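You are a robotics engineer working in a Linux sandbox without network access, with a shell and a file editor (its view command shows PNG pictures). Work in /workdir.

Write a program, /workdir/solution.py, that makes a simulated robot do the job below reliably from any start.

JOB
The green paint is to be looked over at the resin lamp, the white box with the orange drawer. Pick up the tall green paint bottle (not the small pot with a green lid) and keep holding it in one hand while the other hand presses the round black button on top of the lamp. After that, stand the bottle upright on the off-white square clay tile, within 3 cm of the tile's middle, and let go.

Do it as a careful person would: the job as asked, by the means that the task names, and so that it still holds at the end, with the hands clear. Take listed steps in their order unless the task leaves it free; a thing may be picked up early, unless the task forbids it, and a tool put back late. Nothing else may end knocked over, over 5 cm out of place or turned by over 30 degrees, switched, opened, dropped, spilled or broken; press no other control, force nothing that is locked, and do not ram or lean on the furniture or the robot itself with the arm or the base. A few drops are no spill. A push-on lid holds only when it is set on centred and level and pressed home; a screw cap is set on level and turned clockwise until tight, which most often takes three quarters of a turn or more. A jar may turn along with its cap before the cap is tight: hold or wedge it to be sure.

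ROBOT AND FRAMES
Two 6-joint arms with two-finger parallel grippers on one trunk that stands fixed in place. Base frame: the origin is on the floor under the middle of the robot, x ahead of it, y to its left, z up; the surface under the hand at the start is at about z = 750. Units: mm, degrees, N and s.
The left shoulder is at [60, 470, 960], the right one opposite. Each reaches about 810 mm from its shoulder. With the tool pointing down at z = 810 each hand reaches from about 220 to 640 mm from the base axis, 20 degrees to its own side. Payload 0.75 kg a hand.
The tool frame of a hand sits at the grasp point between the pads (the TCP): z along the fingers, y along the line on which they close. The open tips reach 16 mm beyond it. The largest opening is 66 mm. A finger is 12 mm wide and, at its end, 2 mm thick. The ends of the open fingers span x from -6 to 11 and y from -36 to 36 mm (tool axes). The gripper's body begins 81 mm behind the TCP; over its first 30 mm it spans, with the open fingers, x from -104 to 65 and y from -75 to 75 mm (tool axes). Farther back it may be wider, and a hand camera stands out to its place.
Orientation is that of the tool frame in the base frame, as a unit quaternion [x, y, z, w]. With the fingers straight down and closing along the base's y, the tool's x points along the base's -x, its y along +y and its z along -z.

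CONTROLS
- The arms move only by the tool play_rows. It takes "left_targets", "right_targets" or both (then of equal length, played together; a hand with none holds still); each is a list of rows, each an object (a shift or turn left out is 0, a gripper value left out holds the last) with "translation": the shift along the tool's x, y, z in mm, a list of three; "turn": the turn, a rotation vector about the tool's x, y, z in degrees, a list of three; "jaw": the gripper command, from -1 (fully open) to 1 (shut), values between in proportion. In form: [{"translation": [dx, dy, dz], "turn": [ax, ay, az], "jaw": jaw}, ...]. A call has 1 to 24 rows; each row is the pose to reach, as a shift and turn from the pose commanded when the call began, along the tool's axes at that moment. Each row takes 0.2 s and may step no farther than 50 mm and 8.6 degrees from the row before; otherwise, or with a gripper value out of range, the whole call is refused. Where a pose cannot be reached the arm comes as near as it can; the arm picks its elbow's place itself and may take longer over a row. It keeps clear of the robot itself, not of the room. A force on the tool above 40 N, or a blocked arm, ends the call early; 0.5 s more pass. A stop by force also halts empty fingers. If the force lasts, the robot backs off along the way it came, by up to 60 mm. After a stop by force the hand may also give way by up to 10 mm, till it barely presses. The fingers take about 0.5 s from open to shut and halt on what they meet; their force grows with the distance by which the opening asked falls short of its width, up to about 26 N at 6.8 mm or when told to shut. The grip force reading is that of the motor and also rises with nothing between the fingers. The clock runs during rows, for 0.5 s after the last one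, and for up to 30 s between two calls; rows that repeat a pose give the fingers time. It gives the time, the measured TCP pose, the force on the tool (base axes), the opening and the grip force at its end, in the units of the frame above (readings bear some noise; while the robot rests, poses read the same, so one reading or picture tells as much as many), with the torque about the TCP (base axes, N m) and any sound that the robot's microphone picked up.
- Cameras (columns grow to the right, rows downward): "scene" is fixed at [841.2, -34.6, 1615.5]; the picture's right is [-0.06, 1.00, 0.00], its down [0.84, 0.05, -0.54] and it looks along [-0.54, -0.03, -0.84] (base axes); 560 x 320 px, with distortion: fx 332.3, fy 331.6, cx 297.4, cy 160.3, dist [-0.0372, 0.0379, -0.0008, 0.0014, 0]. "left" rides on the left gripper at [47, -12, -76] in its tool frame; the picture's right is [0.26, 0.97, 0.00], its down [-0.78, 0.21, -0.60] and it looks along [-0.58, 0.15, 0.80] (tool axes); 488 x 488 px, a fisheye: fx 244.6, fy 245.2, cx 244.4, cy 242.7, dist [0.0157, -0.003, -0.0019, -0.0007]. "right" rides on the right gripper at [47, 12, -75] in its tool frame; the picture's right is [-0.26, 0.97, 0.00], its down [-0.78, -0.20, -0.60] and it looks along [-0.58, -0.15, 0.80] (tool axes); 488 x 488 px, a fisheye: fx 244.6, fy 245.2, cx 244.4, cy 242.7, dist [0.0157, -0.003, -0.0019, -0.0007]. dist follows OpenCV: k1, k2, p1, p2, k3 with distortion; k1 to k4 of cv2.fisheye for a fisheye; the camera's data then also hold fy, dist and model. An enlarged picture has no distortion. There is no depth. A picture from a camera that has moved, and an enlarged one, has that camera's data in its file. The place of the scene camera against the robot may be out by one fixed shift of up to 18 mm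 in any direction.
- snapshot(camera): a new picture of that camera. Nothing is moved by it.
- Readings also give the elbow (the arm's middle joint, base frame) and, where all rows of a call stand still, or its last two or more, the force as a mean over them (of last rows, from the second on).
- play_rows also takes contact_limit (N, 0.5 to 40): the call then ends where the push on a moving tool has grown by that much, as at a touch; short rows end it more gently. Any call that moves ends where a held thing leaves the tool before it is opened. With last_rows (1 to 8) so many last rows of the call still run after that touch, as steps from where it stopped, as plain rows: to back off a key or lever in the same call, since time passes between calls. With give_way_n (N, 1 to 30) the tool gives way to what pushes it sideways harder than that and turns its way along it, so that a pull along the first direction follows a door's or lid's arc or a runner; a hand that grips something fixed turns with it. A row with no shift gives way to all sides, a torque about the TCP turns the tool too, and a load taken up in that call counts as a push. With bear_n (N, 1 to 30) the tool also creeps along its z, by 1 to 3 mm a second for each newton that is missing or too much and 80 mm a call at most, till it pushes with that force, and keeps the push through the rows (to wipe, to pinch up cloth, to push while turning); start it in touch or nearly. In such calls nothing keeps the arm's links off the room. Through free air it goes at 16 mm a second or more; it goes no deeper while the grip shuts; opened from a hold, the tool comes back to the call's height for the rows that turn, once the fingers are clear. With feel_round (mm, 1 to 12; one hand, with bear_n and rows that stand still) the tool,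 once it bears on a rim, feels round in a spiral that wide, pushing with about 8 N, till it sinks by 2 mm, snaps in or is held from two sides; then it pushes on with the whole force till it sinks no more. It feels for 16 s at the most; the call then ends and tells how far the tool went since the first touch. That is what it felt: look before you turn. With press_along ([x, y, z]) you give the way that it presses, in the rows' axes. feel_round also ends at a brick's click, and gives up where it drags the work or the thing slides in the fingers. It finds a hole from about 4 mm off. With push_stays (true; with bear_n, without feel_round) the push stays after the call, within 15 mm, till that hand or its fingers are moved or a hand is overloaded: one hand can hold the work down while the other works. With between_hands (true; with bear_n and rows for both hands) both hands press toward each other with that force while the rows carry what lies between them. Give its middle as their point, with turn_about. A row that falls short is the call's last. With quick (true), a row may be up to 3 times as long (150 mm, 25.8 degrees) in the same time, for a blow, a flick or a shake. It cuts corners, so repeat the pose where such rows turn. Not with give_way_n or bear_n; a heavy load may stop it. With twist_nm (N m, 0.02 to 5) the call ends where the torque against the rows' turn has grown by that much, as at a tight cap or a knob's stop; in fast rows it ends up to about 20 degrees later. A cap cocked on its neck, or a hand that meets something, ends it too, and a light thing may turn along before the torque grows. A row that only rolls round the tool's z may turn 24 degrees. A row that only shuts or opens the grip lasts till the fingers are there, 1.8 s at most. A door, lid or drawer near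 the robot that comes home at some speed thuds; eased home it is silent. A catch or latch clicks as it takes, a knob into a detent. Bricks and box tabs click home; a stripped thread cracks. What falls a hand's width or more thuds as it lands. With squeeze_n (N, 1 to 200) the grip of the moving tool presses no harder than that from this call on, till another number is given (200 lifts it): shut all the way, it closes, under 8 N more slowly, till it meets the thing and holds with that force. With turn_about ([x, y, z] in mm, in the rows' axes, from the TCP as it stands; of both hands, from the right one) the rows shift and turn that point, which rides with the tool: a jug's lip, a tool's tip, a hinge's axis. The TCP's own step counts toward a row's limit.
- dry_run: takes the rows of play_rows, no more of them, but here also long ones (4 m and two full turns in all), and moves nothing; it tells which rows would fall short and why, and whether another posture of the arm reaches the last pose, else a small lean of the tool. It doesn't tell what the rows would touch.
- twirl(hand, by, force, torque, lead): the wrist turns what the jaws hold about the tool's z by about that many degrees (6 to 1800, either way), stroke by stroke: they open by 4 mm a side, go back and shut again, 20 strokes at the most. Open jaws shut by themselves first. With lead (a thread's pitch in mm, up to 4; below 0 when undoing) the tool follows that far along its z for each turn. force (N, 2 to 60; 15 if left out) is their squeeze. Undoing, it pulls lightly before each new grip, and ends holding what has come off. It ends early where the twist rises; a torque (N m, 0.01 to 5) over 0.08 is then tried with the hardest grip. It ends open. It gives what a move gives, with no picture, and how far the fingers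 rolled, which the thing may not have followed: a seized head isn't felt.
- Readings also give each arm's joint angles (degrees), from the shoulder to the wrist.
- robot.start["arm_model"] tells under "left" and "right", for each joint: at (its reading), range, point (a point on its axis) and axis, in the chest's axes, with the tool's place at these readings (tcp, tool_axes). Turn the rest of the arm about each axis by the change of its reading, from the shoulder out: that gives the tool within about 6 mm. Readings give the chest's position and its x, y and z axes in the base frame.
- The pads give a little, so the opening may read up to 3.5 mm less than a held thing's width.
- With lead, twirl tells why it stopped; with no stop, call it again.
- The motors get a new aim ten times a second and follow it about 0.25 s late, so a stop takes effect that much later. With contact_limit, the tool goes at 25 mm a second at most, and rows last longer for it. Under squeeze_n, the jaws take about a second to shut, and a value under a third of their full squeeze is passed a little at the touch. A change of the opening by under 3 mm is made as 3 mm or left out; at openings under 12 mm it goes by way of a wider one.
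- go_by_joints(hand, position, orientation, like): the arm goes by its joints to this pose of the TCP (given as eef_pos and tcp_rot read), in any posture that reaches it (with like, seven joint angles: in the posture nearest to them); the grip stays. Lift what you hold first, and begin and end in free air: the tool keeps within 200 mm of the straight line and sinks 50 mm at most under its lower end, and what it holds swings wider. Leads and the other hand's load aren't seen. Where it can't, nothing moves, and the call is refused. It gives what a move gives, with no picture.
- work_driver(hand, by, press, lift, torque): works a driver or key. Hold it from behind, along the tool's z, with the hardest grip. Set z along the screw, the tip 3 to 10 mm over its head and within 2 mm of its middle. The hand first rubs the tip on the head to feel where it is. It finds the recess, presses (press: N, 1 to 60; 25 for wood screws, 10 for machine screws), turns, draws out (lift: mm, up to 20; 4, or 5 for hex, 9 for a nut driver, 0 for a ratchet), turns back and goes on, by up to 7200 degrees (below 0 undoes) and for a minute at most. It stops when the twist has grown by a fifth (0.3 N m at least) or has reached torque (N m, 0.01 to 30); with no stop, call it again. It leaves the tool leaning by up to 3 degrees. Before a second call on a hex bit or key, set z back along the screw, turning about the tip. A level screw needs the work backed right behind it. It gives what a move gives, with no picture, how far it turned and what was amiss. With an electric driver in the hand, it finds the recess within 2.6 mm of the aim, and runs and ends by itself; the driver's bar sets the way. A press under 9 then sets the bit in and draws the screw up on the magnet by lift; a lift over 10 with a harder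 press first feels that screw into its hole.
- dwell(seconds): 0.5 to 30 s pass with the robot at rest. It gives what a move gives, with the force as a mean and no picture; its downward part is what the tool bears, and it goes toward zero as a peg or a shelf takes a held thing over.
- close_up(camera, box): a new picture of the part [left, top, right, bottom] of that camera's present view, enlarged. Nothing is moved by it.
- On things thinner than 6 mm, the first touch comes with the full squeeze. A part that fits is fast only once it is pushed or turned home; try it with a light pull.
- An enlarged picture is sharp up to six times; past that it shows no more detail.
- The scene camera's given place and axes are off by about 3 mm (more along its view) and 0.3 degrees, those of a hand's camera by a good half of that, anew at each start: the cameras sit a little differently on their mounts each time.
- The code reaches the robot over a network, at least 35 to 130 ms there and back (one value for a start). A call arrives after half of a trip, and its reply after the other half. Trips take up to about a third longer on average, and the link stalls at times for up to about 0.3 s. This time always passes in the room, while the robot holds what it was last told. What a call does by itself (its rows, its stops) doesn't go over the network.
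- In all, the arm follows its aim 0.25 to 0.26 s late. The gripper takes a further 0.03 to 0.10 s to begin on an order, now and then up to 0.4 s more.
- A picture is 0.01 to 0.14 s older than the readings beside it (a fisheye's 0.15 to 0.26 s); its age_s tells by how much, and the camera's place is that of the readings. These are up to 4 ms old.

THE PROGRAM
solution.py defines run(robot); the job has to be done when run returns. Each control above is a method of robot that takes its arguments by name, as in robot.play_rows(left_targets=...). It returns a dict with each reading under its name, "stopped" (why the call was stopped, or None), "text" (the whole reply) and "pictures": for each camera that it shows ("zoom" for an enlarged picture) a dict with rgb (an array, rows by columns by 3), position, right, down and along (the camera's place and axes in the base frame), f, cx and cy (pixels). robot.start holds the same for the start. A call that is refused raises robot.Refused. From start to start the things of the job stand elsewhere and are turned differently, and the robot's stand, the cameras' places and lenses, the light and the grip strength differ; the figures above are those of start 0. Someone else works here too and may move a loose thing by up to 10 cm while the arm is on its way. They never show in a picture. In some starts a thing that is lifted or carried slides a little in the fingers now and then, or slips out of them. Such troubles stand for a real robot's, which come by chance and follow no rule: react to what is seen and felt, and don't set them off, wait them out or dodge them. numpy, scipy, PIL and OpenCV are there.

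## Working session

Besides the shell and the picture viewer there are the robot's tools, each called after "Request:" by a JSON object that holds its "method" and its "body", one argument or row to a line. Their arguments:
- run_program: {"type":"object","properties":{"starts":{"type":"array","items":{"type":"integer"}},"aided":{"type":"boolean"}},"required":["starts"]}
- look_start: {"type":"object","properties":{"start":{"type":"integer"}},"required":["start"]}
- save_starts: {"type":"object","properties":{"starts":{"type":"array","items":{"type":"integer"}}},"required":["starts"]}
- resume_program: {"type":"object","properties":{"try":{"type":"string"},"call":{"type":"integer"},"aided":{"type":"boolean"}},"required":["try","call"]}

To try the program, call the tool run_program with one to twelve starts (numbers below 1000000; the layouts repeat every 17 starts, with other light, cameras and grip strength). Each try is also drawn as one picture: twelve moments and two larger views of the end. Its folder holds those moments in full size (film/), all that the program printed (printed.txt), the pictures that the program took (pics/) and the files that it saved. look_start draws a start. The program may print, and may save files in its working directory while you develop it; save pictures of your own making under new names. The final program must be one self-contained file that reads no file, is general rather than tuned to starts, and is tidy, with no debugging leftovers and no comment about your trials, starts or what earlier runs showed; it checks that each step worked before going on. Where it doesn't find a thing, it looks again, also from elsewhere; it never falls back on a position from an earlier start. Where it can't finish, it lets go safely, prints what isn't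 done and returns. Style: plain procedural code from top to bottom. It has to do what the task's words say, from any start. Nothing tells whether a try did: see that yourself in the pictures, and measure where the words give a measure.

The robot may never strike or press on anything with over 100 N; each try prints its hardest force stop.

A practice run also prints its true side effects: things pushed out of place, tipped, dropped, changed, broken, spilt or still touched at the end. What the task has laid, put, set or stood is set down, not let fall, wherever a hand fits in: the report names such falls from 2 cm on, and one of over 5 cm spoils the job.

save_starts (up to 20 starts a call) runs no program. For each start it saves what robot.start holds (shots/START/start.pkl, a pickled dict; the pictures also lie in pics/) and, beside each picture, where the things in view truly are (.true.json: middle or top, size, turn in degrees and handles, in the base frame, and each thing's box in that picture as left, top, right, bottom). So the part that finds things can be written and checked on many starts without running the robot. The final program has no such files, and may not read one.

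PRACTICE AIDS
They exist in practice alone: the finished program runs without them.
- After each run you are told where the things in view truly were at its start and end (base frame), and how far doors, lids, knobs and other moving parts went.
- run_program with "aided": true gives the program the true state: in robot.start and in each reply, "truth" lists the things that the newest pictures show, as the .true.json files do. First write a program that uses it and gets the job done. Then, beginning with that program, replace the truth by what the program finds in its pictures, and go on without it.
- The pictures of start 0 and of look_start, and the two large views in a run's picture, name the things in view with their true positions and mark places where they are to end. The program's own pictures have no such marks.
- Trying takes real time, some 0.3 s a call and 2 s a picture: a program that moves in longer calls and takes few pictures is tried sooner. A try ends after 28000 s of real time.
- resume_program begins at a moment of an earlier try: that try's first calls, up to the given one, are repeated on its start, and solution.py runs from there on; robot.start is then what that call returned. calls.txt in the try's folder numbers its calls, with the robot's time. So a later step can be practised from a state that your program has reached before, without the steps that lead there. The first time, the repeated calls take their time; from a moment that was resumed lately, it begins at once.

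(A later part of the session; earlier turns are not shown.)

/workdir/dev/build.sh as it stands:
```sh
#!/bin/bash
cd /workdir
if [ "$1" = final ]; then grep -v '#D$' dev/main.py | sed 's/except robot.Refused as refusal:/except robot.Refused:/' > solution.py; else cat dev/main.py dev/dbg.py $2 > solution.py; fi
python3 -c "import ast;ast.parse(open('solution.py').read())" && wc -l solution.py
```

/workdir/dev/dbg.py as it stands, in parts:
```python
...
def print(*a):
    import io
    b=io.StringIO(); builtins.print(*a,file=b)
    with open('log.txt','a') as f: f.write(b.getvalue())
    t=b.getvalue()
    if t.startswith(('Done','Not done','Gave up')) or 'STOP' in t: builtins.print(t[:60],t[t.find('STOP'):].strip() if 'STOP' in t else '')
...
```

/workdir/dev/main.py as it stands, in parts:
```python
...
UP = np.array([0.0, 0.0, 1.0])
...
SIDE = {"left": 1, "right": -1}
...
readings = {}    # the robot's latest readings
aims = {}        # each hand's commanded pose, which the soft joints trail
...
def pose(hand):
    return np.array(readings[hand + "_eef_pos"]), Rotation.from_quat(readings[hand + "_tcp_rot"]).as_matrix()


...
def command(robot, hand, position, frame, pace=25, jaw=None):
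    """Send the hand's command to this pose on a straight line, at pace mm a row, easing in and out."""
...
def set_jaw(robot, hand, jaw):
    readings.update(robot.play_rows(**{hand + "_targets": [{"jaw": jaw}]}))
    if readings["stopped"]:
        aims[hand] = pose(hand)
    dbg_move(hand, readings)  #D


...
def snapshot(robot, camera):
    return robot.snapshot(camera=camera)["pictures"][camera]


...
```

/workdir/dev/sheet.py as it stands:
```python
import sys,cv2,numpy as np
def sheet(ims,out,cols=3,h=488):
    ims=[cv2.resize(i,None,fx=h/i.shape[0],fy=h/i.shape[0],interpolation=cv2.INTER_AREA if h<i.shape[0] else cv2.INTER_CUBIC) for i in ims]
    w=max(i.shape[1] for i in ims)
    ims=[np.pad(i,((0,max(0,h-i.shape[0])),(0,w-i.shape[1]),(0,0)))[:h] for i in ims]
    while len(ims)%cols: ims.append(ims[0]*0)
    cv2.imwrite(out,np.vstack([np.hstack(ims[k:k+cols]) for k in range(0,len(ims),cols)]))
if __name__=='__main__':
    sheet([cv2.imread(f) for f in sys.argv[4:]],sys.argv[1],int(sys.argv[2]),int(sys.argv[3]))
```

View /workdir/runs/007_start15/film.png

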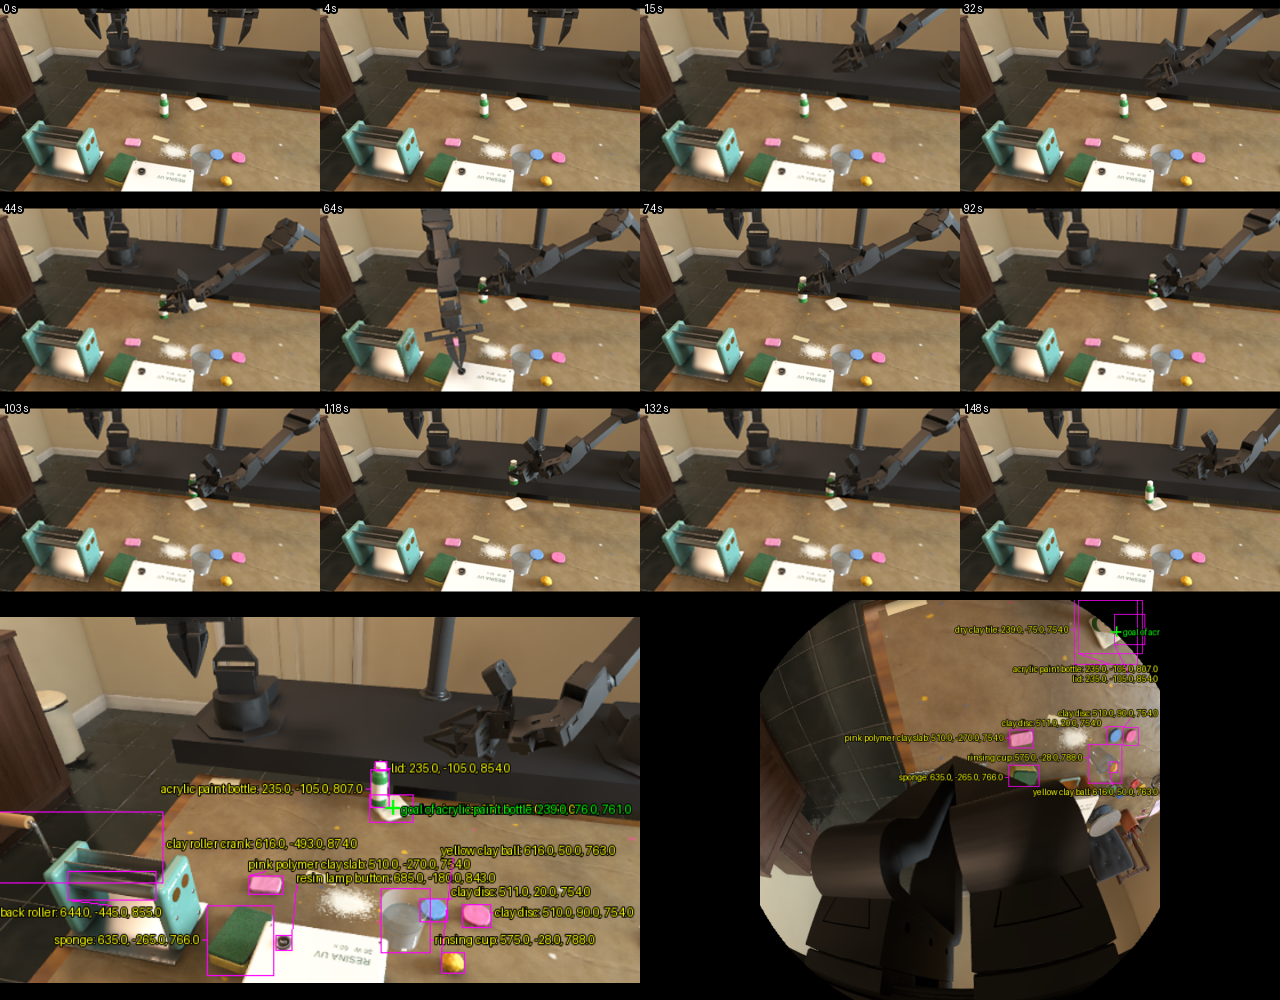

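```bash
cd /workdir && ls runs/007_start15/pics | grep png | tr '\n' ' '; echo; cut -c1-175 runs/007_start34/log.txt | head -120
```

```text
000_left.png 000_right.png 000_scene.png 002_scene.png 003_zoom.png 004_scene.png 005_zoom.png 006_scene.png 007_zoom.png 016_left.png 018_left.png 021_left.png 023_left.png 028_left.png 031_scene.png 032_zoom.png 035_left.png 038_left.png 040_left.png 042_left.png 047_left.png 050_right.png 052_right.png 054_right.png 071_scene.png 072_zoom.png 073_left.png 075_left.png 079_left.png 082_scene.png 083_zoom.png 084_left.png 086_left.png 090_left.png 093_scene.png 094_zoom.png 095_left.png 097_left.png 101_left.png 104_scene.png 105_zoom.png 106_left.png 108_left.png 112_left.png 115_scene.png 116_zoom.png 117_left.png 119_left.png 123_left.png 126_left.png 
park>travel>move r 1.8 [ 351.9 -418.8 1078.5] lag [-1.9 -1.2  1.5] F [11  3  8] w 66.0 J [  9 -18 105   0  82   0] 
    guess spot_button [ 693.6 -120.8  840. ] axis [0.7 1.1] 0.92 
      close-up [ 693.7 -121.9  840. ] axis [1.  1.8] 0.95 
    guess spot_tile [453.5 112.5 750. ] axis [-0.9 -4.6] 0.83 
      close-up [455.7 109.7 750. ] axis [-1.7 -7.2] 0.9 
    guess spot_tile [625.1 574.1 750.3] axis [  3.6 -18.2] 0.74 
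      close-up [625.2 564.  750.2] axis [  4.9 -13. ] 0.74 
    guess spot_tile [905.9 277.8 750.4] axis [ -3.9 -17.4] 0.73 
      close-up [910.3 275.3 750.7] axis [ -8.8 -22.4] 0.73 
park>travel>move r 5.3 [ 351.5 -419.  1078. ] lag [-1.5 -1.   2. ] F [9 1 5] w 66.0 J [  9 -18 106   0  82   0] 
    guess spot_tile [452.5 110.7 750. ] axis [-0.8 -4.1] 0.83 
      close-up [454.3 108.5 750. ] axis [-1.5 -6.6] 0.91 
    guess spot_bottle [ 290.4 -151.6  750. ] axis [-0.1 -0. ] 0.81 
      close-up [ 290.8 -152.9  750. ] axis [0.  0.3] 0.9 
take left {'left': np.float64(0.0), 'right': np.float64(0.75)}
take_bottle>pick_up>set_jaw l 8.7 [ 287.2   42.6 1065.7] lag [ 0.  -0.1 -0.1] F [0 0 0] w 66.0 J [ 62  28  48   0 104  61] 
pick_up>travel>move l 13.7 [297.9 -45.5 909.1] lag [ 1.7 -0.2 -4.1] F [-8  9  3] w 66.0 J [ 55  26  96  66  31 -90] 
    guess spot_bottle [ 285.9 -165.   743.9] axis [-2.8 -2.8] 0.93 
pick_up>close_in>nudge l 17.1 [ 288.4 -109.2  846.5] lag [ 1.1 -1.4 -3.6] F [-6 14  4] w 66.0 J [ 60  41  82  67  28 -91] 
    bottle [ 285.1 -165.1  746.9] axis [-2.7 -2.9] 0.91 tool [ 40.1  -0.  107. ]
pick_up>close_in>nudge l 18.9 [ 285.1 -140.6  824.1] lag [ 0.6 -2.1 -3.5] F [-7 15  5] w 66.0 J [ 62  48  74  64  27 -86] 
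    bottle [ 285.3 -165.8  747.5] axis [-2.6 -2.4] 0.91 tool [42.4  0.4 68.6]
pick_up>close_in>nudge l 20.6 [ 284.2 -169.9  800.3] lag [-0.9 -1.8 -2.6] F [-8 18  6] w 66.0 J [ 64  55  64  58  26 -79] 
    bottle [ 285.1 -166.   747.7] axis [-2.5 -4.3] 0.89 tool [42.6 -2.  31. ]
take_bottle>pick_up>set_jaw l 22.3 [ 284.1 -171.   800.4] lag [-0.8 -0.7 -2.7] F [-3 10  5] w 31.1 J [ 64  56  63  58  26 -79] 
take_bottle>pick_up>move l 25.0 [ 281.7 -167.2  843.5] lag [ 2.4 -3.8 26.9] F [ 4 -9 -9] w 29.9 J [ 64  50  63  47  30 -66] 
pick_up>move>nudge l 27.2 [ 282.7 -171.9  873.5] lag [0. 0. 0.] F [ 2 -2  0] w 0.0 J [ 64  48  63  47  31 -66] STOP stopped in row 4 (left hand): the held thing left the tool;
    held [ 287.6 -159.4  812.4] axis [ -0.5 -28.2] 0.72 tool [55.2  1.  29.5]
take_bottle>set_jaw l 28.6 [ 282.6 -171.9  873.5] lag [0.1 0.  0. ] F [ 1 -2  0] w 66.0 J [ 64  48  63  47  31 -66] 
take_bottle>withdraw>move l 31.1 [288.1 -97.4 941.1] lag [ 0.4  1.8 11.7] F [  8 -17  -5] w 66.0 J [ 60  30  82  50  34 -71] 
    guess spot_bottle [ 292.2 -155.8  750. ] axis [-0.   0.1] 0.8 
      close-up [ 292.8 -157.1  750. ] axis [-0.   0.3] 0.9 
take left {'left': np.float64(0.0), 'right': np.float64(0.75)}
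take_bottle>pick_up>set_jaw l 32.8 [288.1 -97.1 941.2] lag [ 0.4  1.5 11.6] F [  8 -15  -4] w 66.0 J [ 59  30  82  50  34 -71] 
pick_up>travel>move l 34.3 [299.2 -51.1 894.8] lag [ 2.2  1.2 10.2] F [  9 -12  -6] w 66.0 J [ 55  29  94  65  32 -89] 
    guess spot_bottle [ 287.1 -168.7  744.2] axis [-2.7 -3.1] 0.93 
pick_up>close_in>nudge l 37.2 [ 290.7 -111.8  864.7] lag [ 0.7 -1.4 -7.3] F [-7 15  4] w 66.0 J [ 60  39  83  67  27 -91] 
    bottle [ 287.7 -169.8  746.4] axis [-2.8 -2.4] 0.92 tool [ 55.6  -2.8 119.5]
pick_up>close_in>nudge l 39.4 [ 288.2 -146.1  823.4] lag [-0.3 -0.7 -6.9] F [-9 16  5] w 66.0 J [ 62  49  72  63  26 -86] 
    bottle [ 287.5 -169.8  748.1] axis [-2.7 -2.5] 0.91 tool [42.7 -1.7 66.3]
pick_up>close_in>nudge l 41.2 [ 286.2 -174.4  801.7] lag [-1.8 -0.1 -6.9] F [-10  19   6] w 66.0 J [ 64  56  61  56  27 -77] 
    bottle [ 287.3 -170.3  748. ] axis [-2.6 -3.6] 0.89 tool [43.7 -1.9 31.6]
take_bottle>pick_up>set_jaw l 42.6 [ 285.8 -174.7  801.7] lag [-1.4  0.2 -6.9] F [-8 18  6] w 31.1 J [ 64  56  61  56  27 -77] 
take_bottle>pick_up>move l 44.8 [ 283.1 -171.7  848.2] lag [ 2.7 -3.  23.5] F [ 2 -6 -9] w 31.6 J [ 64  51  61  46  32 -65] 
pick_up>move>nudge l 46.0 [ 285.5 -174.6  869.3] lag [ 3.  -3.1 25.9] F [  1  -4 -10] w 17.4 J [ 64  49  61  45  32 -64] 
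    held None
    held None
take_bottle>stand_on_table>lower l 47.5 [ 285.3 -175.7  871.5] lag [ 3.2 -2.  17.7] F [ 1 -3 -4] w 17.4 J [ 64  49  61  46  32 -65] 
take_bottle>stand_on_table>lower l 48.5 [ 285.9 -176.6  872.6] lag [ 2.7 -0.4 10.6] F [  8 -17  -2] w 17.4 J [ 64  49  61  47  31 -66] 
take_bottle>stand_on_table>lower l 49.5 [ 285.7 -175.6  869.8] lag [ 2.7 -0.2  7.4] F [  7 -16  -3] w 17.4 J [ 64  49  62  48  31 -68] 
take_bottle>stand_on_table>lower l 50.5 [ 286.3 -175.   867.6] lag [ 2.  -0.2  3.6] F [  7 -14  -1] w 17.4 J [ 64  49  62  49  30 -69] 
take_bottle>stand_on_table>lower l 51.5 [ 286.6 -175.6  868. ] lag [ 1.2  0.6 -2.8] F [  5 -10   1] w 17.4 J [ 64  49  62  50  29 -70] 
take_bottle>stand_on_table>lower l 52.6 [ 286.8 -175.9  867. ] lag [ 0.3  1.5 -7.8] F [ 2 -3  3] w 17.4 J [ 64  49  63  51  29 -71] 
take_bottle>stand_on_table>lower l 53.6 [ 286.7 -175.3  864.3] lag [ -0.4   1.7 -11.1] F [ 2 -4  3] w 17.4 J [ 64  49  63  53  28 -73] 
take_bottle>stand_on_table>lower l 54.6 [ 286.8 -175.6  857.8] lag [ -1.2   2.4 -10.6] F [ 2 -3  3] w 17.4 J [ 64  50  63  54  28 -74] 
take_bottle>stand_on_table>lower l 55.6 [ 286.1 -174.5  851.8] lag [ -1.3   1.9 -10.6] F [ 2 -3  4] w 17.4 J [ 64  50  64  55  27 -76] 
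take_bottle>stand_on_table>lower l 56.6 [ 286.3 -175.   848.8] lag [ -1.8   2.3 -13.6] F [0 2 6] w 17.4 J [ 64  51  64  56  27 -77] 
take_bottle>stand_on_table>lower l 57.6 [ 286.5 -176.3  848.4] lag [ -2.5   3.9 -19.2] F [1 2 9] w 17.4 J [ 64  51  64  58  26 -78] 
take_bottle>stand_on_table>lower l 58.6 [ 286.8 -177.5  848.8] lag [ -3.4   6.1 -25.6] F [ 2  0 10] w 17.4 J [ 64  51  64  59  26 -79] 
take_bottle>stand_on_table>lower l 59.6 [ 286.7 -178.3  849. ] lag [ -4.1   8.6 -31.8] F [ 4 -4 13] w 17.4 J [ 64  51  65  61  26 -81] 
take_bottle>stand_on_table>let_go l 60.6 [ 286.4 -178.   848.9] lag [ -3.8   8.3 -25.7] F [ 4 -7  8] w 17.4 J [ 64  51  65  60  25 -81] 
stand_on_table>let_go>set_jaw l 61.8 [ 284.5 -173.6  836. ] lag [ -1.9   3.9 -12.8] F [ 1 -1  4] w 65.7 J [ 64  52  65  59  25 -80] 
let_go>withdraw>move l 64.6 [288.9 -81.1 914.2] lag [ 0.6  2.2 10.4] F [  7 -15  -6] w 65.7 J [ 58  30  90  64  29 -89] 
    guess spot_bottle [ 300.  -168.7  750. ] axis [0.  0.2] 0.8 
      close-up [ 300.7 -170.1  750. ] axis [0.  0.3] 0.9 
take left {'left': np.float64(1.3867170961896704), 'right': np.float64(1.0)}
take_bottle>pick_up>set_jaw l 66.4 [288.8 -80.8 914.3] lag [ 0.7  1.9 10.3] F [  6 -13  -6] w 65.7 J [ 58  30  90  64  29 -89] 
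pick_up>travel>move l 67.7 [297.4 -56.6 887.1] lag [2.1 1.5 8.2] F [  8 -13  -5] w 65.7 J [  56   29   98   86   26 -106] 
    guess spot_bottle [ 292.9 -181.2  743.6] axis [-2.4 -4.2] 0.93 
pick_up>close_in>nudge l 70.6 [ 292.4 -121.4  857.2] lag [-0.4 -1.  -7.6] F [-6 14  5] w 65.7 J [  61   41   85   89   21 -109] 
    bottle [ 293.9 -181.9  747.4] axis [-2.5 -2.9] 0.92 tool [ 57.6  -4.1 111.3]
pick_up>close_in>nudge l 72.6 [ 292.1 -156.6  822.3] lag [-1.3 -0.4 -7.6] F [-5 13  6] w 65.7 J [ 63  50  73  79  21 -98] 
    bottle [ 294.  -182.8  747.8] axis [-2.5 -3.3] 0.94 tool [45.8 -1.1 64.3]
pick_up>close_in>nudge l 74.4 [ 292.1 -187.9  800.2] lag [-1.7 -0.2 -6.2] F [-7 16  8] w 65.7 J [ 65  58  61  69  21 -86] 
    bottle [ 294.2 -182.4  748. ] axis [-1.6 -6.9] 0.85 tool [45.9 -0.3 25.5]
take_bottle>pick_up>set_jaw l 75.6 [ 291.8 -188.9  800.2] lag [-1.4  0.8 -6.2] F [-5 10  7] w 30.4 J [ 65  58  61  70  21 -86] 
take_bottle>pick_up>move l 77.8 [ 291.3 -184.9  845.1] lag [ 0.5 -4.  25.1] F [ 0 -2 -8] w 18.9 J [ 65  52  62  54  23 -69] 
pick_up>move>nudge l 79.2 [ 290.2 -189.3  869.4] lag [ 2.1 -3.6 25.9] F [ 3 -8 -7] w 18.9 J [ 65  51  61  54  24 -69] 
    held [ 294.3 -183.5  773.9] axis [-0.9 -1. ] 0.9 tool [81.4  0.9 50.3]
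    held [ 294.4 -183.5  774.4] axis [-0.9 -0.7] 0.9 tool [81.   0.9 50.1]
take_bottle>stand_on_table>move l 80.9 [ 289.9 -187.5  868. ] lag [ 0.3 -1.8 13.7] F [-1  0 -5] w 18.9 J [ 65  51  61  52  25 -67] 
stand_on_table>move>nudge l 82.1 [ 288.9 -187.5  869.3] lag [ 1.6 -3.6 26.2] F [ 1 -4 -9] w 18.9 J [ 65  51  61  52  26 -66] 
stand_on_table>move>nudge l 83.3 [ 289.6 -189.1  881.4] lag [ 2.2 -3.8 26.5] F [ 0 -1 -8] w 18.9 J [ 65  50  61  52  26 -67] 
stand_on_table>travel>move l 84.7 [ 290.7 -197.1  891.8] lag [-1.  -1.7 -5.1] F [-10  25   0] w 18.7 J [ 69  50  56  15  25 -25] 
take_bottle>stand_on_table>lower l 85.8 [ 289.7 -197.6  884.4] lag [-0.6 -2.3 -3.7] F [-9 22  1] w 18.7 J [ 69  50  56  15  25 -25] 
take_bottle>stand_on_table>lower l 86.8 [ 289.9 -198.1  879.3] lag [-0.8 -2.5 -4.6] F [-7 19  1] w 18.7 J [ 69  51  56  16  25 -25] 
take_bottle>stand_on_table>lower l 87.8 [ 290.1 -198.7  873.9] lag [-1.1 -2.3 -5.2] F [-8 21  3] w 18.7 J [ 69  52  55  16  24 -25] 
take_bottle>stand_on_table>lower l 88.8 [ 290.  -199.6  867.9] lag [-1.2 -1.5 -5.2] F [-7 19  2] w 18.7 J [ 69  52  55  16  24 -26] 
take_bottle>stand_on_table>lower l 89.8 [ 290.1 -201.3  867.4] lag [ -1.5   0.7 -10.7] F [ 3 -5  4] w 18.7 J [ 69  52  56  17  22 -27] 
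take_bottle>stand_on_table>lower l 90.8 [ 289.9 -200.2  860.8] lag [ -1.5   1.1 -10.1] F [ 3 -4  3] w 18.9 J [ 69  53  56  17  21 -27] 
take_bottle>stand_on_table>lower l 91.8 [ 289.7 -199.9  856.3] lag [ -1.4   1.6 -11.6] F [ 2 -5  4] w 18.9 J [ 69  53  57  17  21 -27] 
take_bottle>stand_on_table>lower l 92.8 [ 289.5 -199.4  850.3] lag [ -1.2   1.7 -11.6] F [ 2 -5  3] w 18.9 J [ 69  53  57  18  20 -28] 
take_bottle>stand_on_table>lower l 93.8 [ 289.4 -199.3  845.8] lag [ -1.    2.  -10.1] F [ 0 -1  4] w 18.9 J [ 69  54  57  18  19 -28] 
take_bottle>stand_on_table>lower l 94.8 [ 289.5 -199.8  845.8] lag [ -0.9   2.8 -13.1] F [ 2 -4  5] w 18.9 J [ 69  54  57  19  19 -28] 
take_bottle>stand_on_table>lower l 95.8 [ 289.5 -200.4  845.9] lag [ -0.7   4.  -16.2] F [ 2 -4  7] w 18.9 J [ 69  54  57  20  19 -29] 
take_bottle>stand_on_table>lower l 96.8 [ 289.6 -200.9  845.9] lag [ -0.7   5.4 -19.2] F [  5 -12   7] w 18.9 J [ 69  54  58  20  18 -30] 
take_bottle>stand_on_table>let_go l 97.8 [ 289.8 -200.7  845.9] lag [ -0.9   5.2 -13.2] F [ 4 -9  2] w 18.7 J [ 69  54  58  20  18 -29] 
stand_on_table>let_go>set_jaw l 99.0 [ 287.7 -197.8  840.6] lag [ 1.2  2.3 -7.9] F [ 3 -8  3] w 65.7 J [ 69  54  58  21  19 -30] 
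let_go>withdraw>move l 101.6 [ 266.7 -109.5  920.3] lag [ 2.1  1.1 13. ] F [  7 -17  -3] w 65.7 J [ 67  29  87  29  16 -40] 
    guess spot_bottle [ 296.9 -169.3  750. ] axis [-0.   0.1] 0.8 
      close-up [ 297.4 -170.6  750. ] axis [-0.   0.3] 0.9 
take left {'left': np.float64(1.3240227342452044), 'right': np.float64(1.0)}
take_bottle>pick_up>set_jaw l 103.4 [ 266.7 -109.2  920.4] lag [ 2.1  0.8 12.9] F [  6 -15  -4] w 65.7 J [ 67  29  87  29  16 -40] 
pick_up>travel>move l 105.0 [306.8 -59.1 905.7] lag [ -0.1   3.2 -10.4] F [ 1 -4  4] w 65.7 J [  54   29   95   80   32 -104] 
    guess spot_bottle [ 290.6 -181.9  743.2] axis [-2.7 -3.2] 0.92 
pick_up>close_in>nudge l 108.3 [ 292.4 -119.9  838.1] lag [ 0.4 -0.7 -7.4] F [-6 14  5] w 65.7 J [  60   44   82   81   28 -104] 
    bottle [ 289.9 -181.8  746.9] axis [-2.7 -2.6] 0.92 tool [ 38.5   1.4 103.3]
pick_up>close_in>nudge l 110.1 [ 289.9 -157.   820.8] lag [ 0.2  0.5 -6.3] F [-7 17  6] w 65.7 J [ 62  51  70  75  27 -96] 
    bottle [ 290.5 -183.3  747.4] axis [-2.6 -3.1] 0.93 tool [44.7  0.9 63.8]
pick_up>close_in>nudge l 111.9 [ 289.5 -188.7  802. ] lag [-1.5  1.4 -7.2] F [-8 17  7] w 65.7 J [ 63  59  59  68  26 -88] 
    bottle [ 291.2 -183.   747.5] axis [-2.7 -5.5] 0.87 tool [48.  -1.4 26.5]
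take_bottle>pick_up>set_jaw l 113.2 [ 289.7 -189.8  803.3] lag [-1.7  2.5 -8.5] F [-3 10  5] w 29.9 J [ 63  59  59  69  26 -88] 
take_bottle>pick_up>move l 115.5 [ 287.9 -188.   851. ] lag [ 1.8 -1.8 22.3] F [  6 -14 -10] w 29.9 J [ 63  54  59  58  29 -76] 
pick_up>move>nudge l 116.7 [ 290.2 -189.4  872. ] lag [ 1.3 -2.2 23.6] F [  5 -13 -11] w 29.9 J [ 63  52  59  57  29 -75] 
    held [ 294.9 -182.7  816.1] axis [-1.4 -7. ] 0.81 tool [50.1  1.3 26.1]
press_button>move r 122.1 [ 655.4 -148.7  943.9] lag [-2.   4.7  6.1] F [-17 -10   1] w 29.9 J [28 37 75 -1  8  1] 
    guess spot_button [ 692.3 -130.7  836.3] axis [0.4 0.3] 0.95 
press_button>nudge r 124.8 [ 681.  -132.8  900.1] lag [-0.7  1.3  4.3] F [-13  -4   3] w 29.9 J [28 46 67  4  5 -4] 
    button [ 690.5 -130.1  838.3] axis [1.1 0.7] 0.94 tool [48.9 -2.2 39. ]
press_button>nudge r 126.6 [ 682.6 -134.1  882.7] lag [-2.8 -0.2 -0.1] F [3 0 4] w 29.9 J [ 28  48  67  14   3 -14] 
```

```bash
cd /workdir && sed -n 14,40p runs/007_start34/calls.txt | cut -c1-260; ls runs/007_start34/pics | grep left.png | tr '\n' ' '; grep -h "set_jaw l" runs/007_start*/log.txt | grep -v "w 6[56]" | cut -c1-170; python3 dev/sheet.py /tmp/s.png 4 400 runs/007_start15/pics/{023,028,042,047,075,079}_left.png runs/007_start34/pics/0{2,3}*_left.png
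```

```text
14 13.7 s play_rows
15 13.8 s snapshot
16 17.1 s play_rows
17 17.2 s snapshot
18 18.9 s play_rows
19 18.9 s snapshot
20 20.6 s play_rows
21 20.7 s snapshot
22 22.3 s play_rows
23 25.0 s play_rows
24 27.2 s play_rows
25 27.3 s snapshot
26 28.6 s play_rows
27 31.1 s play_rows
28 31.1 s snapshot
29 31.9 s close_up
30 32.8 s play_rows
31 34.3 s play_rows
32 34.4 s snapshot
33 37.2 s play_rows
34 37.3 s snapshot
35 39.4 s play_rows
36 39.5 s snapshot
37 41.2 s play_rows
38 41.3 s snapshot
39 42.6 s play_rows
40 44.8 s play_rows
000_left.png 016_left.png 018_left.png 021_left.png 023_left.png 028_left.png 036_left.png 039_left.png 041_left.png 043_left.png 048_left.png 049_left.png 074_left.png 077_left.png 079_left.png 081_left.png 086_left.png 087_left.png 115_left.png 118_left.png 120_left.png 122_left.png 127_left.png 152_left.png 155_left.png 157_left.png 159_left.png 168_left.png 173_left.png take_bottle>pick_up>set_jaw l 24.5 [ 357.7 -190.3  807.6] lag [ 0.8 -4.  11.5] F [-2  6  6] w 30.2 J [  61   62   59  109   16 -115] 
take_bottle>pick_up>set_jaw l 43.8 [ 361.2 -191.4  808.9] lag [-2.   1.9 -9.9] F [-5 11  8] w 30.2 J [  61   62   58  106   16 -112] 
take_bottle>pick_up>set_jaw l 19.6 [ 324.7 -160.6  803.9] lag [-1.   0.6 -4.4] F [-3  7  5] w 32.2 J [ 60  57  61  57  28 -78] 
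take_bottle>pick_up>set_jaw l 19.8 [ 368.6 -132.7  801.2] lag [-2.4 -1.2 -5.4] F [-7 10  6] w 32.6 J [ 57  54  66  59  23 -83] 
take_bottle>pick_up>set_jaw l 20.3 [ 352.2 -183.4  798.4] lag [-1.5  0.1 -4.5] F [-6 12  9] w 29.8 J [ 60  62  56  81  21 -97] 
take_bottle>pick_up>set_jaw l 22.3 [ 284.1 -171.   800.4] lag [-0.8 -0.7 -2.7] F [-3 10  5] w 31.1 J [ 64  56  63  58  26 -79] 
take_bottle>pick_up>set_jaw l 42.6 [ 285.8 -174.7  801.7] lag [-1.4  0.2 -6.9] F [-8 18  6] w 31.1 J [ 64  56  61  56  27 -77] 
take_bottle>pick_up>set_jaw l 75.6 [ 291.8 -188.9  800.2] lag [-1.4  0.8 -6.2] F [-5 10  7] w 30.4 J [ 65  58  61  70  21 -86] 
take_bottle>pick_up>set_jaw l 113.2 [ 289.7 -189.8  803.3] lag [-1.7  2.5 -8.5] F [-3 10  5] w 29.9 J [ 63  59  59  69  26 -88] 
take_bottle>pick_up>set_jaw l 30.6 [ 265.7 -154.   803.9] lag [-2.6  0.1 -5.4] F [-9 18  5] w 32.5 J [ 62  54  65  61  36 -87] 
```

View /tmp/s.png

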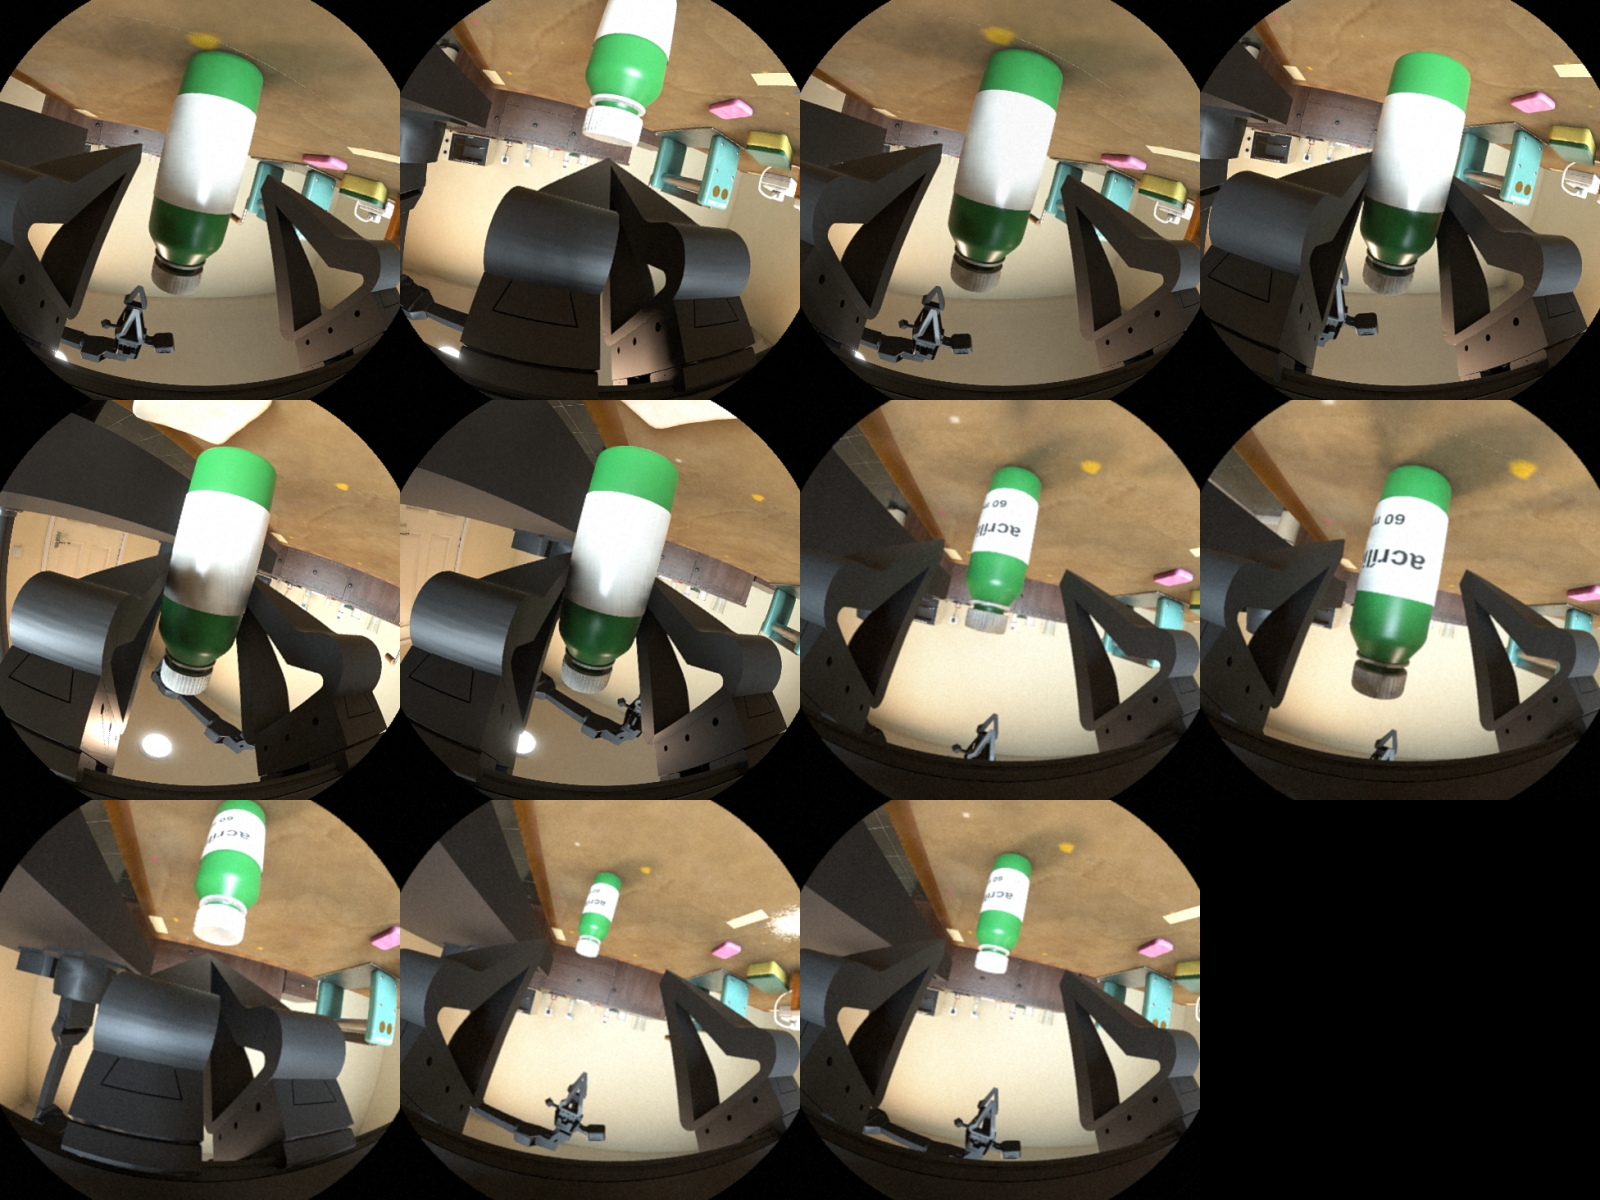

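```bash
cd /workdir && cat > dev/x_grip.py <<'E'
def run(robot):
    readings.update(robot.start)
    aims.update({hand: pose(hand) for hand in SIDE})
    set_jaw(robot,'left',1)
    def show(tag):
        r=robot.snapshot(camera='left')
        t=[x for x in r['truth'] if x['name']=='acrylic paint bottle']
        builtins.print(tag,readings['clock'],pose('left')[0],'w',readings['left_width'],'g',readings['left_grasp_force'],'F',readings['left_ft_force'],[ {k:v for k,v in x.items() if k in('middle','turn','tilt','size')} for x in t])
    show('grip')
    readings.update(robot.dwell(seconds=1)); show('dwell')
    for k in range(12):
        command(robot,'left',aims['left'][0]+8*UP,aims['left'][1]); show('up')
E
dev/build.sh dbg dev/x_grip.py
```

```text
829 solution.py
```

Request:
{"method": "resume_program", "body": {
  "try": "007_start34",
  "call": 21,
  "aided": true
}}

```text
start 34: the program ran to its end; ended at 38 s after 28 calls; force stops 0; side effects: stock2 green is still touched; stock2 green/cap is still touched; picture: runs/008_start34/film.png
truly, at the start (base frame, mm): acrylic paint bottle middle [287.0, -163.0, 799.0], turned -135.0 degrees; resin lamp button middle [685.0, -130.0, 843.0], slid to -0.0 (shut 0.0, open 2.0); dry clay tile middle [395.0, 61.0, 754.0], turned -158.0 degrees; lid middle [287.0, -163.0, 846.0], turned -135.0 degrees; clay roller crank middle [616.0, -443.0, 874.0], turned to 0.0 degrees (shut 0.0, open 360.0); clay disc middle [511.0, 70.0, 754.0], turned -90.0 degrees; back roller middle [644.0, -395.0, 855.0], turned to 0.0 degrees (shut 0.0, open 360.0); clay disc middle [510.0, 140.0, 754.0], turned -90.0 degrees; pink polymer clay slab middle [510.0, -220.0, 754.0], turned -84.0 degrees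; rinsing cup middle [575.0, 22.0, 788.0], turned -90.0 degrees
truly, at the end (base frame, mm): acrylic paint bottle middle [286.0, -161.0, 817.0], turned -130.0 degrees; resin lamp button middle [685.0, -130.0, 843.0], slid to -0.0 (shut 0.0, open 2.0); dry clay tile middle [395.0, 61.0, 754.0], turned -158.0 degrees; lid middle [287.0, -163.0, 864.0], turned -130.0 degrees; pink polymer clay slab middle [510.0, -220.0, 754.0], turned -84.0 degrees; clay roller crank middle [616.0, -443.0, 874.0], turned to 0.0 degrees (shut 0.0, open 360.0); clay disc middle [511.0, 70.0, 754.0], turned -90.0 degrees; rinsing cup middle [575.0, 22.0, 788.0], turned -90.0 degrees; sponge middle [635.0, -215.0, 766.0]; back roller middle [644.0, -395.0, 855.0], turned to 0.0 degrees (shut 0.0, open 360.0); clay disc middle [510.0, 140.0, 754.0], turned -90.0 degrees; resin lamp drawer middle [683.0, -80.0, 774.0], slid to 0.0 (shut 0.0, open 100.0); yellow clay ball middle [616.0, 100.0, 763.0]
truly, parts that move: resin lamp button slides from 0 (shut) to 2 (open) mm: -0 at the start, -0 to -0 on the way, -0 at the end; clay roller crank turns from 0 (shut) to 360 (open) degrees: 0 at the start, 0 to 0 on the way, 0 at the end; back roller turns from 0 (shut) to 360 (open) degrees: 0 at the start, 0 to 0 on the way, 0 at the end; resin lamp drawer slides from 0 (shut) to 100 (open) mm: 0 at the start, 0 to 0 on the way, 0 at the end
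grip 22.3 [ 284.2 -171.1  800.2] w 31.1 g 32.3 F [-4.1, 10.7, 5.0] [{'size': [34.0, 34.0, 98.0], 'tilt': 0}]
dwell 24.0 [ 284.1 -171.3  800.2] w 31.1 g 32.9 F [-3.4, 9.7, 5.3] [{'size': [34.0, 34.0, 98.0], 'tilt': 0}]
up 25.1 [ 284.1 -171.3  800.2] w 31.1 g 32.3 F [1.2, -1.4, -1.3] [{'size': [34.0, 34.0, 98.0], 'tilt': 1}]
up 26.2 [ 283.5 -170.2  800.3] w 31.1 g 33.0 F [8.0, -17.1, -6.6] [{'size': [34.0, 34.0, 98.0], 'tilt': 1}]
up 27.3 [ 282.2 -168.5  800.3] w 31.1 g 33.1 F [9.3, -19.3, -10.6] [{'size': [34.0, 34.0, 98.0], 'tilt': 1}]
up 28.6 [ 281.9 -168.1  808.2] w 30.9 g 33.1 F [9.3, -19.0, -10.6] [{'size': [34.0, 34.0, 98.0], 'tilt': 3}]
up 29.7 [ 281.7 -167.1  811.4] w 30.9 g 32.5 F [6.3, -12.3, -10.5] [{'size': [34.0, 34.0, 98.0], 'tilt': 3}]
up 30.8 [ 282.  -167.6  821.4] w 30.9 g 32.9 F [8.2, -16.4, -9.8] [{'size': [34.0, 34.0, 98.0], 'tilt': 3}]
up 31.9 [ 281.8 -167.   828.8] w 30.9 g 33.3 F [5.3, -12.0, -11.3] [{'size': [34.0, 34.0, 98.0], 'tilt': 3}]
up 33.1 [ 281.8 -166.9  836.1] w 30.9 g 32.7 F [3.7, -9.1, -10.5] [{'size': [34.0, 34.0, 98.0], 'tilt': 3}]
up 34.7 [ 281.8 -166.5  847.8] w 21.4 g 33.0 F [-1.3, 1.5, -7.0] [{'size': [34.0, 34.0, 98.0], 'tilt': 2}]
up 35.8 [ 281.3 -165.9  850.9] w 21.4 g 33.0 F [5.0, -9.1, -8.2] [{'size': [34.0, 34.0, 98.0], 'tilt': 2}]
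up 36.9 [ 281.5 -165.6  857.9] w 21.4 g 33.0 F [-1.5, -0.3, -9.2] [{'size': [34.0, 34.0, 98.0], 'tilt': 2}]
up 38.0 [ 281.6 -166.   864.9] w 21.4 g 32.5 F [-0.8, 1.2, -8.8] [{'size': [34.0, 34.0, 98.0], 'tilt': 2}]
```

```bash
cd /workdir && cut -c1-175 runs/007_start34/log.txt | sed -n '120,200p' | grep -v "lower\|push_down"; python3 dev/sheet.py /tmp/s.png 2 480 runs/007_start34/pics/00[0-9]_{scene,zoom}.png 2>&1 | tail -1; ls runs/007_start34/pics | grep png | head -20
```

```text
press_button>nudge r 126.6 [ 682.6 -134.1  882.7] lag [-2.8 -0.2 -0.1] F [3 0 4] w 29.9 J [ 28  48  67  14   3 -14] 
    button [ 692.8 -128.2  837.2] axis [1.3 1.1] 0.93 tool [33.8  0.1 32.6]
press_button r 135.2 [ 682.1 -136.7  900.8] lag [ 2.5  2.6 36.1] F [-3 -1 -8] w 29.8 J [28 47 64  3 11 -3] 
park>move r 136.4 [ 681.3 -138.5  935.1] lag [ 0.8  1.8 34.9] F [-2 -2 -8] w 29.8 J [27 44 60  1 20 -1] 
park>move>nudge r 137.8 [ 684.2 -137.   968. ] lag [-1.3  2.1 36.9] F [ 1  0 -6] w 29.8 J [27 42 59  1 21 -1] 
park>travel>move r 142.4 [ 353.4 -417.6 1075.6] lag [-3.4 -2.4  4.4] F [7 2 2] w 29.8 J [  9 -17 106   0  82   0] 
    guess spot_tile [905.6 277.  750.4] axis [ -5.7 -16.8] 0.77 
      close-up [911.6 274.1 750.7] axis [ -8.2 -23.1] 0.81 
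    guess spot_tile [628.1 569.1 750.2] axis [  3.4 -15. ] 0.74 
      close-up [627.6 563.6 750.1] axis [  5.6 -12.1] 0.74 
    guess spot_tile [399.7  90.9 750.1] axis [ 2.8 -7.6] 0.73 
      close-up [402.9  95.8 750.2] axis [  3.1 -14. ] 0.8 
    held [ 296.2 -183.6  825.5] axis [-1.7 -6.1] 0.81 tool [49.7  1.4 25.7]
stand_on_tile>move l 150.3 [374.4 125.5 854.3] lag [2.2 1.5 7.8] F [10 -8 -9] w 29.8 J [  38   20  129  134   32 -161] 
    held [379.5 132.1 799.4] axis [-2.8 -3.2] 0.84 tool [49.   1.7 26.1]
    tile [389.8  57.9 745.6] axis [-2.  -3.1] 0.97 tool [ 53.6 -20.4 115.5]
stand_on_tile>move l 153.8 [380.5  45.3 863.1] lag [ 1.1 -1.3 -5.2] F [-9 10  3] w 29.8 J [  44   26  112  113   26 -140] 
    held [385.8  53.4 808. ] axis [-2.8 -5.4] 0.82 tool [49.7  1.4 25.7]
    tile [396.5  54.8 743.8] axis [-1.7 -3. ] 0.97 tool [102.8   5.8  63.1]
stand_on_tile>nudge l 155.8 [387.3  42.3 822.7] lag [ 3.9  0.5 -3.2] F [-9  7  5] w 29.8 J [  43   33  110  120   28 -148] 
    held [392.2  50.5 767.6] axis [-2.2 -6. ] 0.81 tool [49.6  1.4 25.9]
    tile [394.2  54.5 744.8] axis [-1.8 -1.9] 0.98 tool [70.4  2.  36. ]
    held [396.4  52.3 755.4] axis [-3.1 -4.4] 0.83 tool [49.8  1.7 26. ]
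    tile [392.5  55.4 745.1] axis [-1.9 -1.4] 0.98 tool [60.2 -2.4 28.2]
stands_on [-4.1 -3.1 10.2] 3.2
stand_on_tile>let_go l 164.7 [389.9  45.3 810.7] lag [-3.   5.7 -9.2] F [ 8 -8  0] w 29.8 J [  43   35  111  125   31 -154] 
stand_on_tile>let_go>set_jaw l 165.7 [388.4  46.8 808.4] lag [-1.5  4.2 -6.9] F [ 3 -1  1] w 65.8 J [  43   35  111  125   31 -154] 
let_go>withdraw>move l 168.3 [358.8 140.6 884.6] lag [1.5 2.1 5.2] F [ 8 -9 -8] w 65.8 J [  33   13  130  109   34 -144] 
    end bottle [394.8  53.4 752.6] axis [-0.4 -4. ] 0.9 
    end tile [391.9  54.3 741.4] axis [-1.  -0.3] 0.98 
stands_on [ 2.7 -1.8 11.2] 3.8
move l 170.6 [357.8 142.5 970.2] lag [ 1.  -1.9  9.8] F [ 0  0 -9] w 65.8 J [  33    0  125   82   33 -110] 
Done.
000_left.png
000_right.png
000_scene.png
002_scene.png
003_zoom.png
004_scene.png
005_zoom.png
006_zoom.png
007_zoom.png
009_scene.png
010_zoom.png
011_scene.png
012_zoom.png
016_left.png
018_left.png
021_left.png
023_left.png
028_left.png
032_scene.png
033_zoom.png
```

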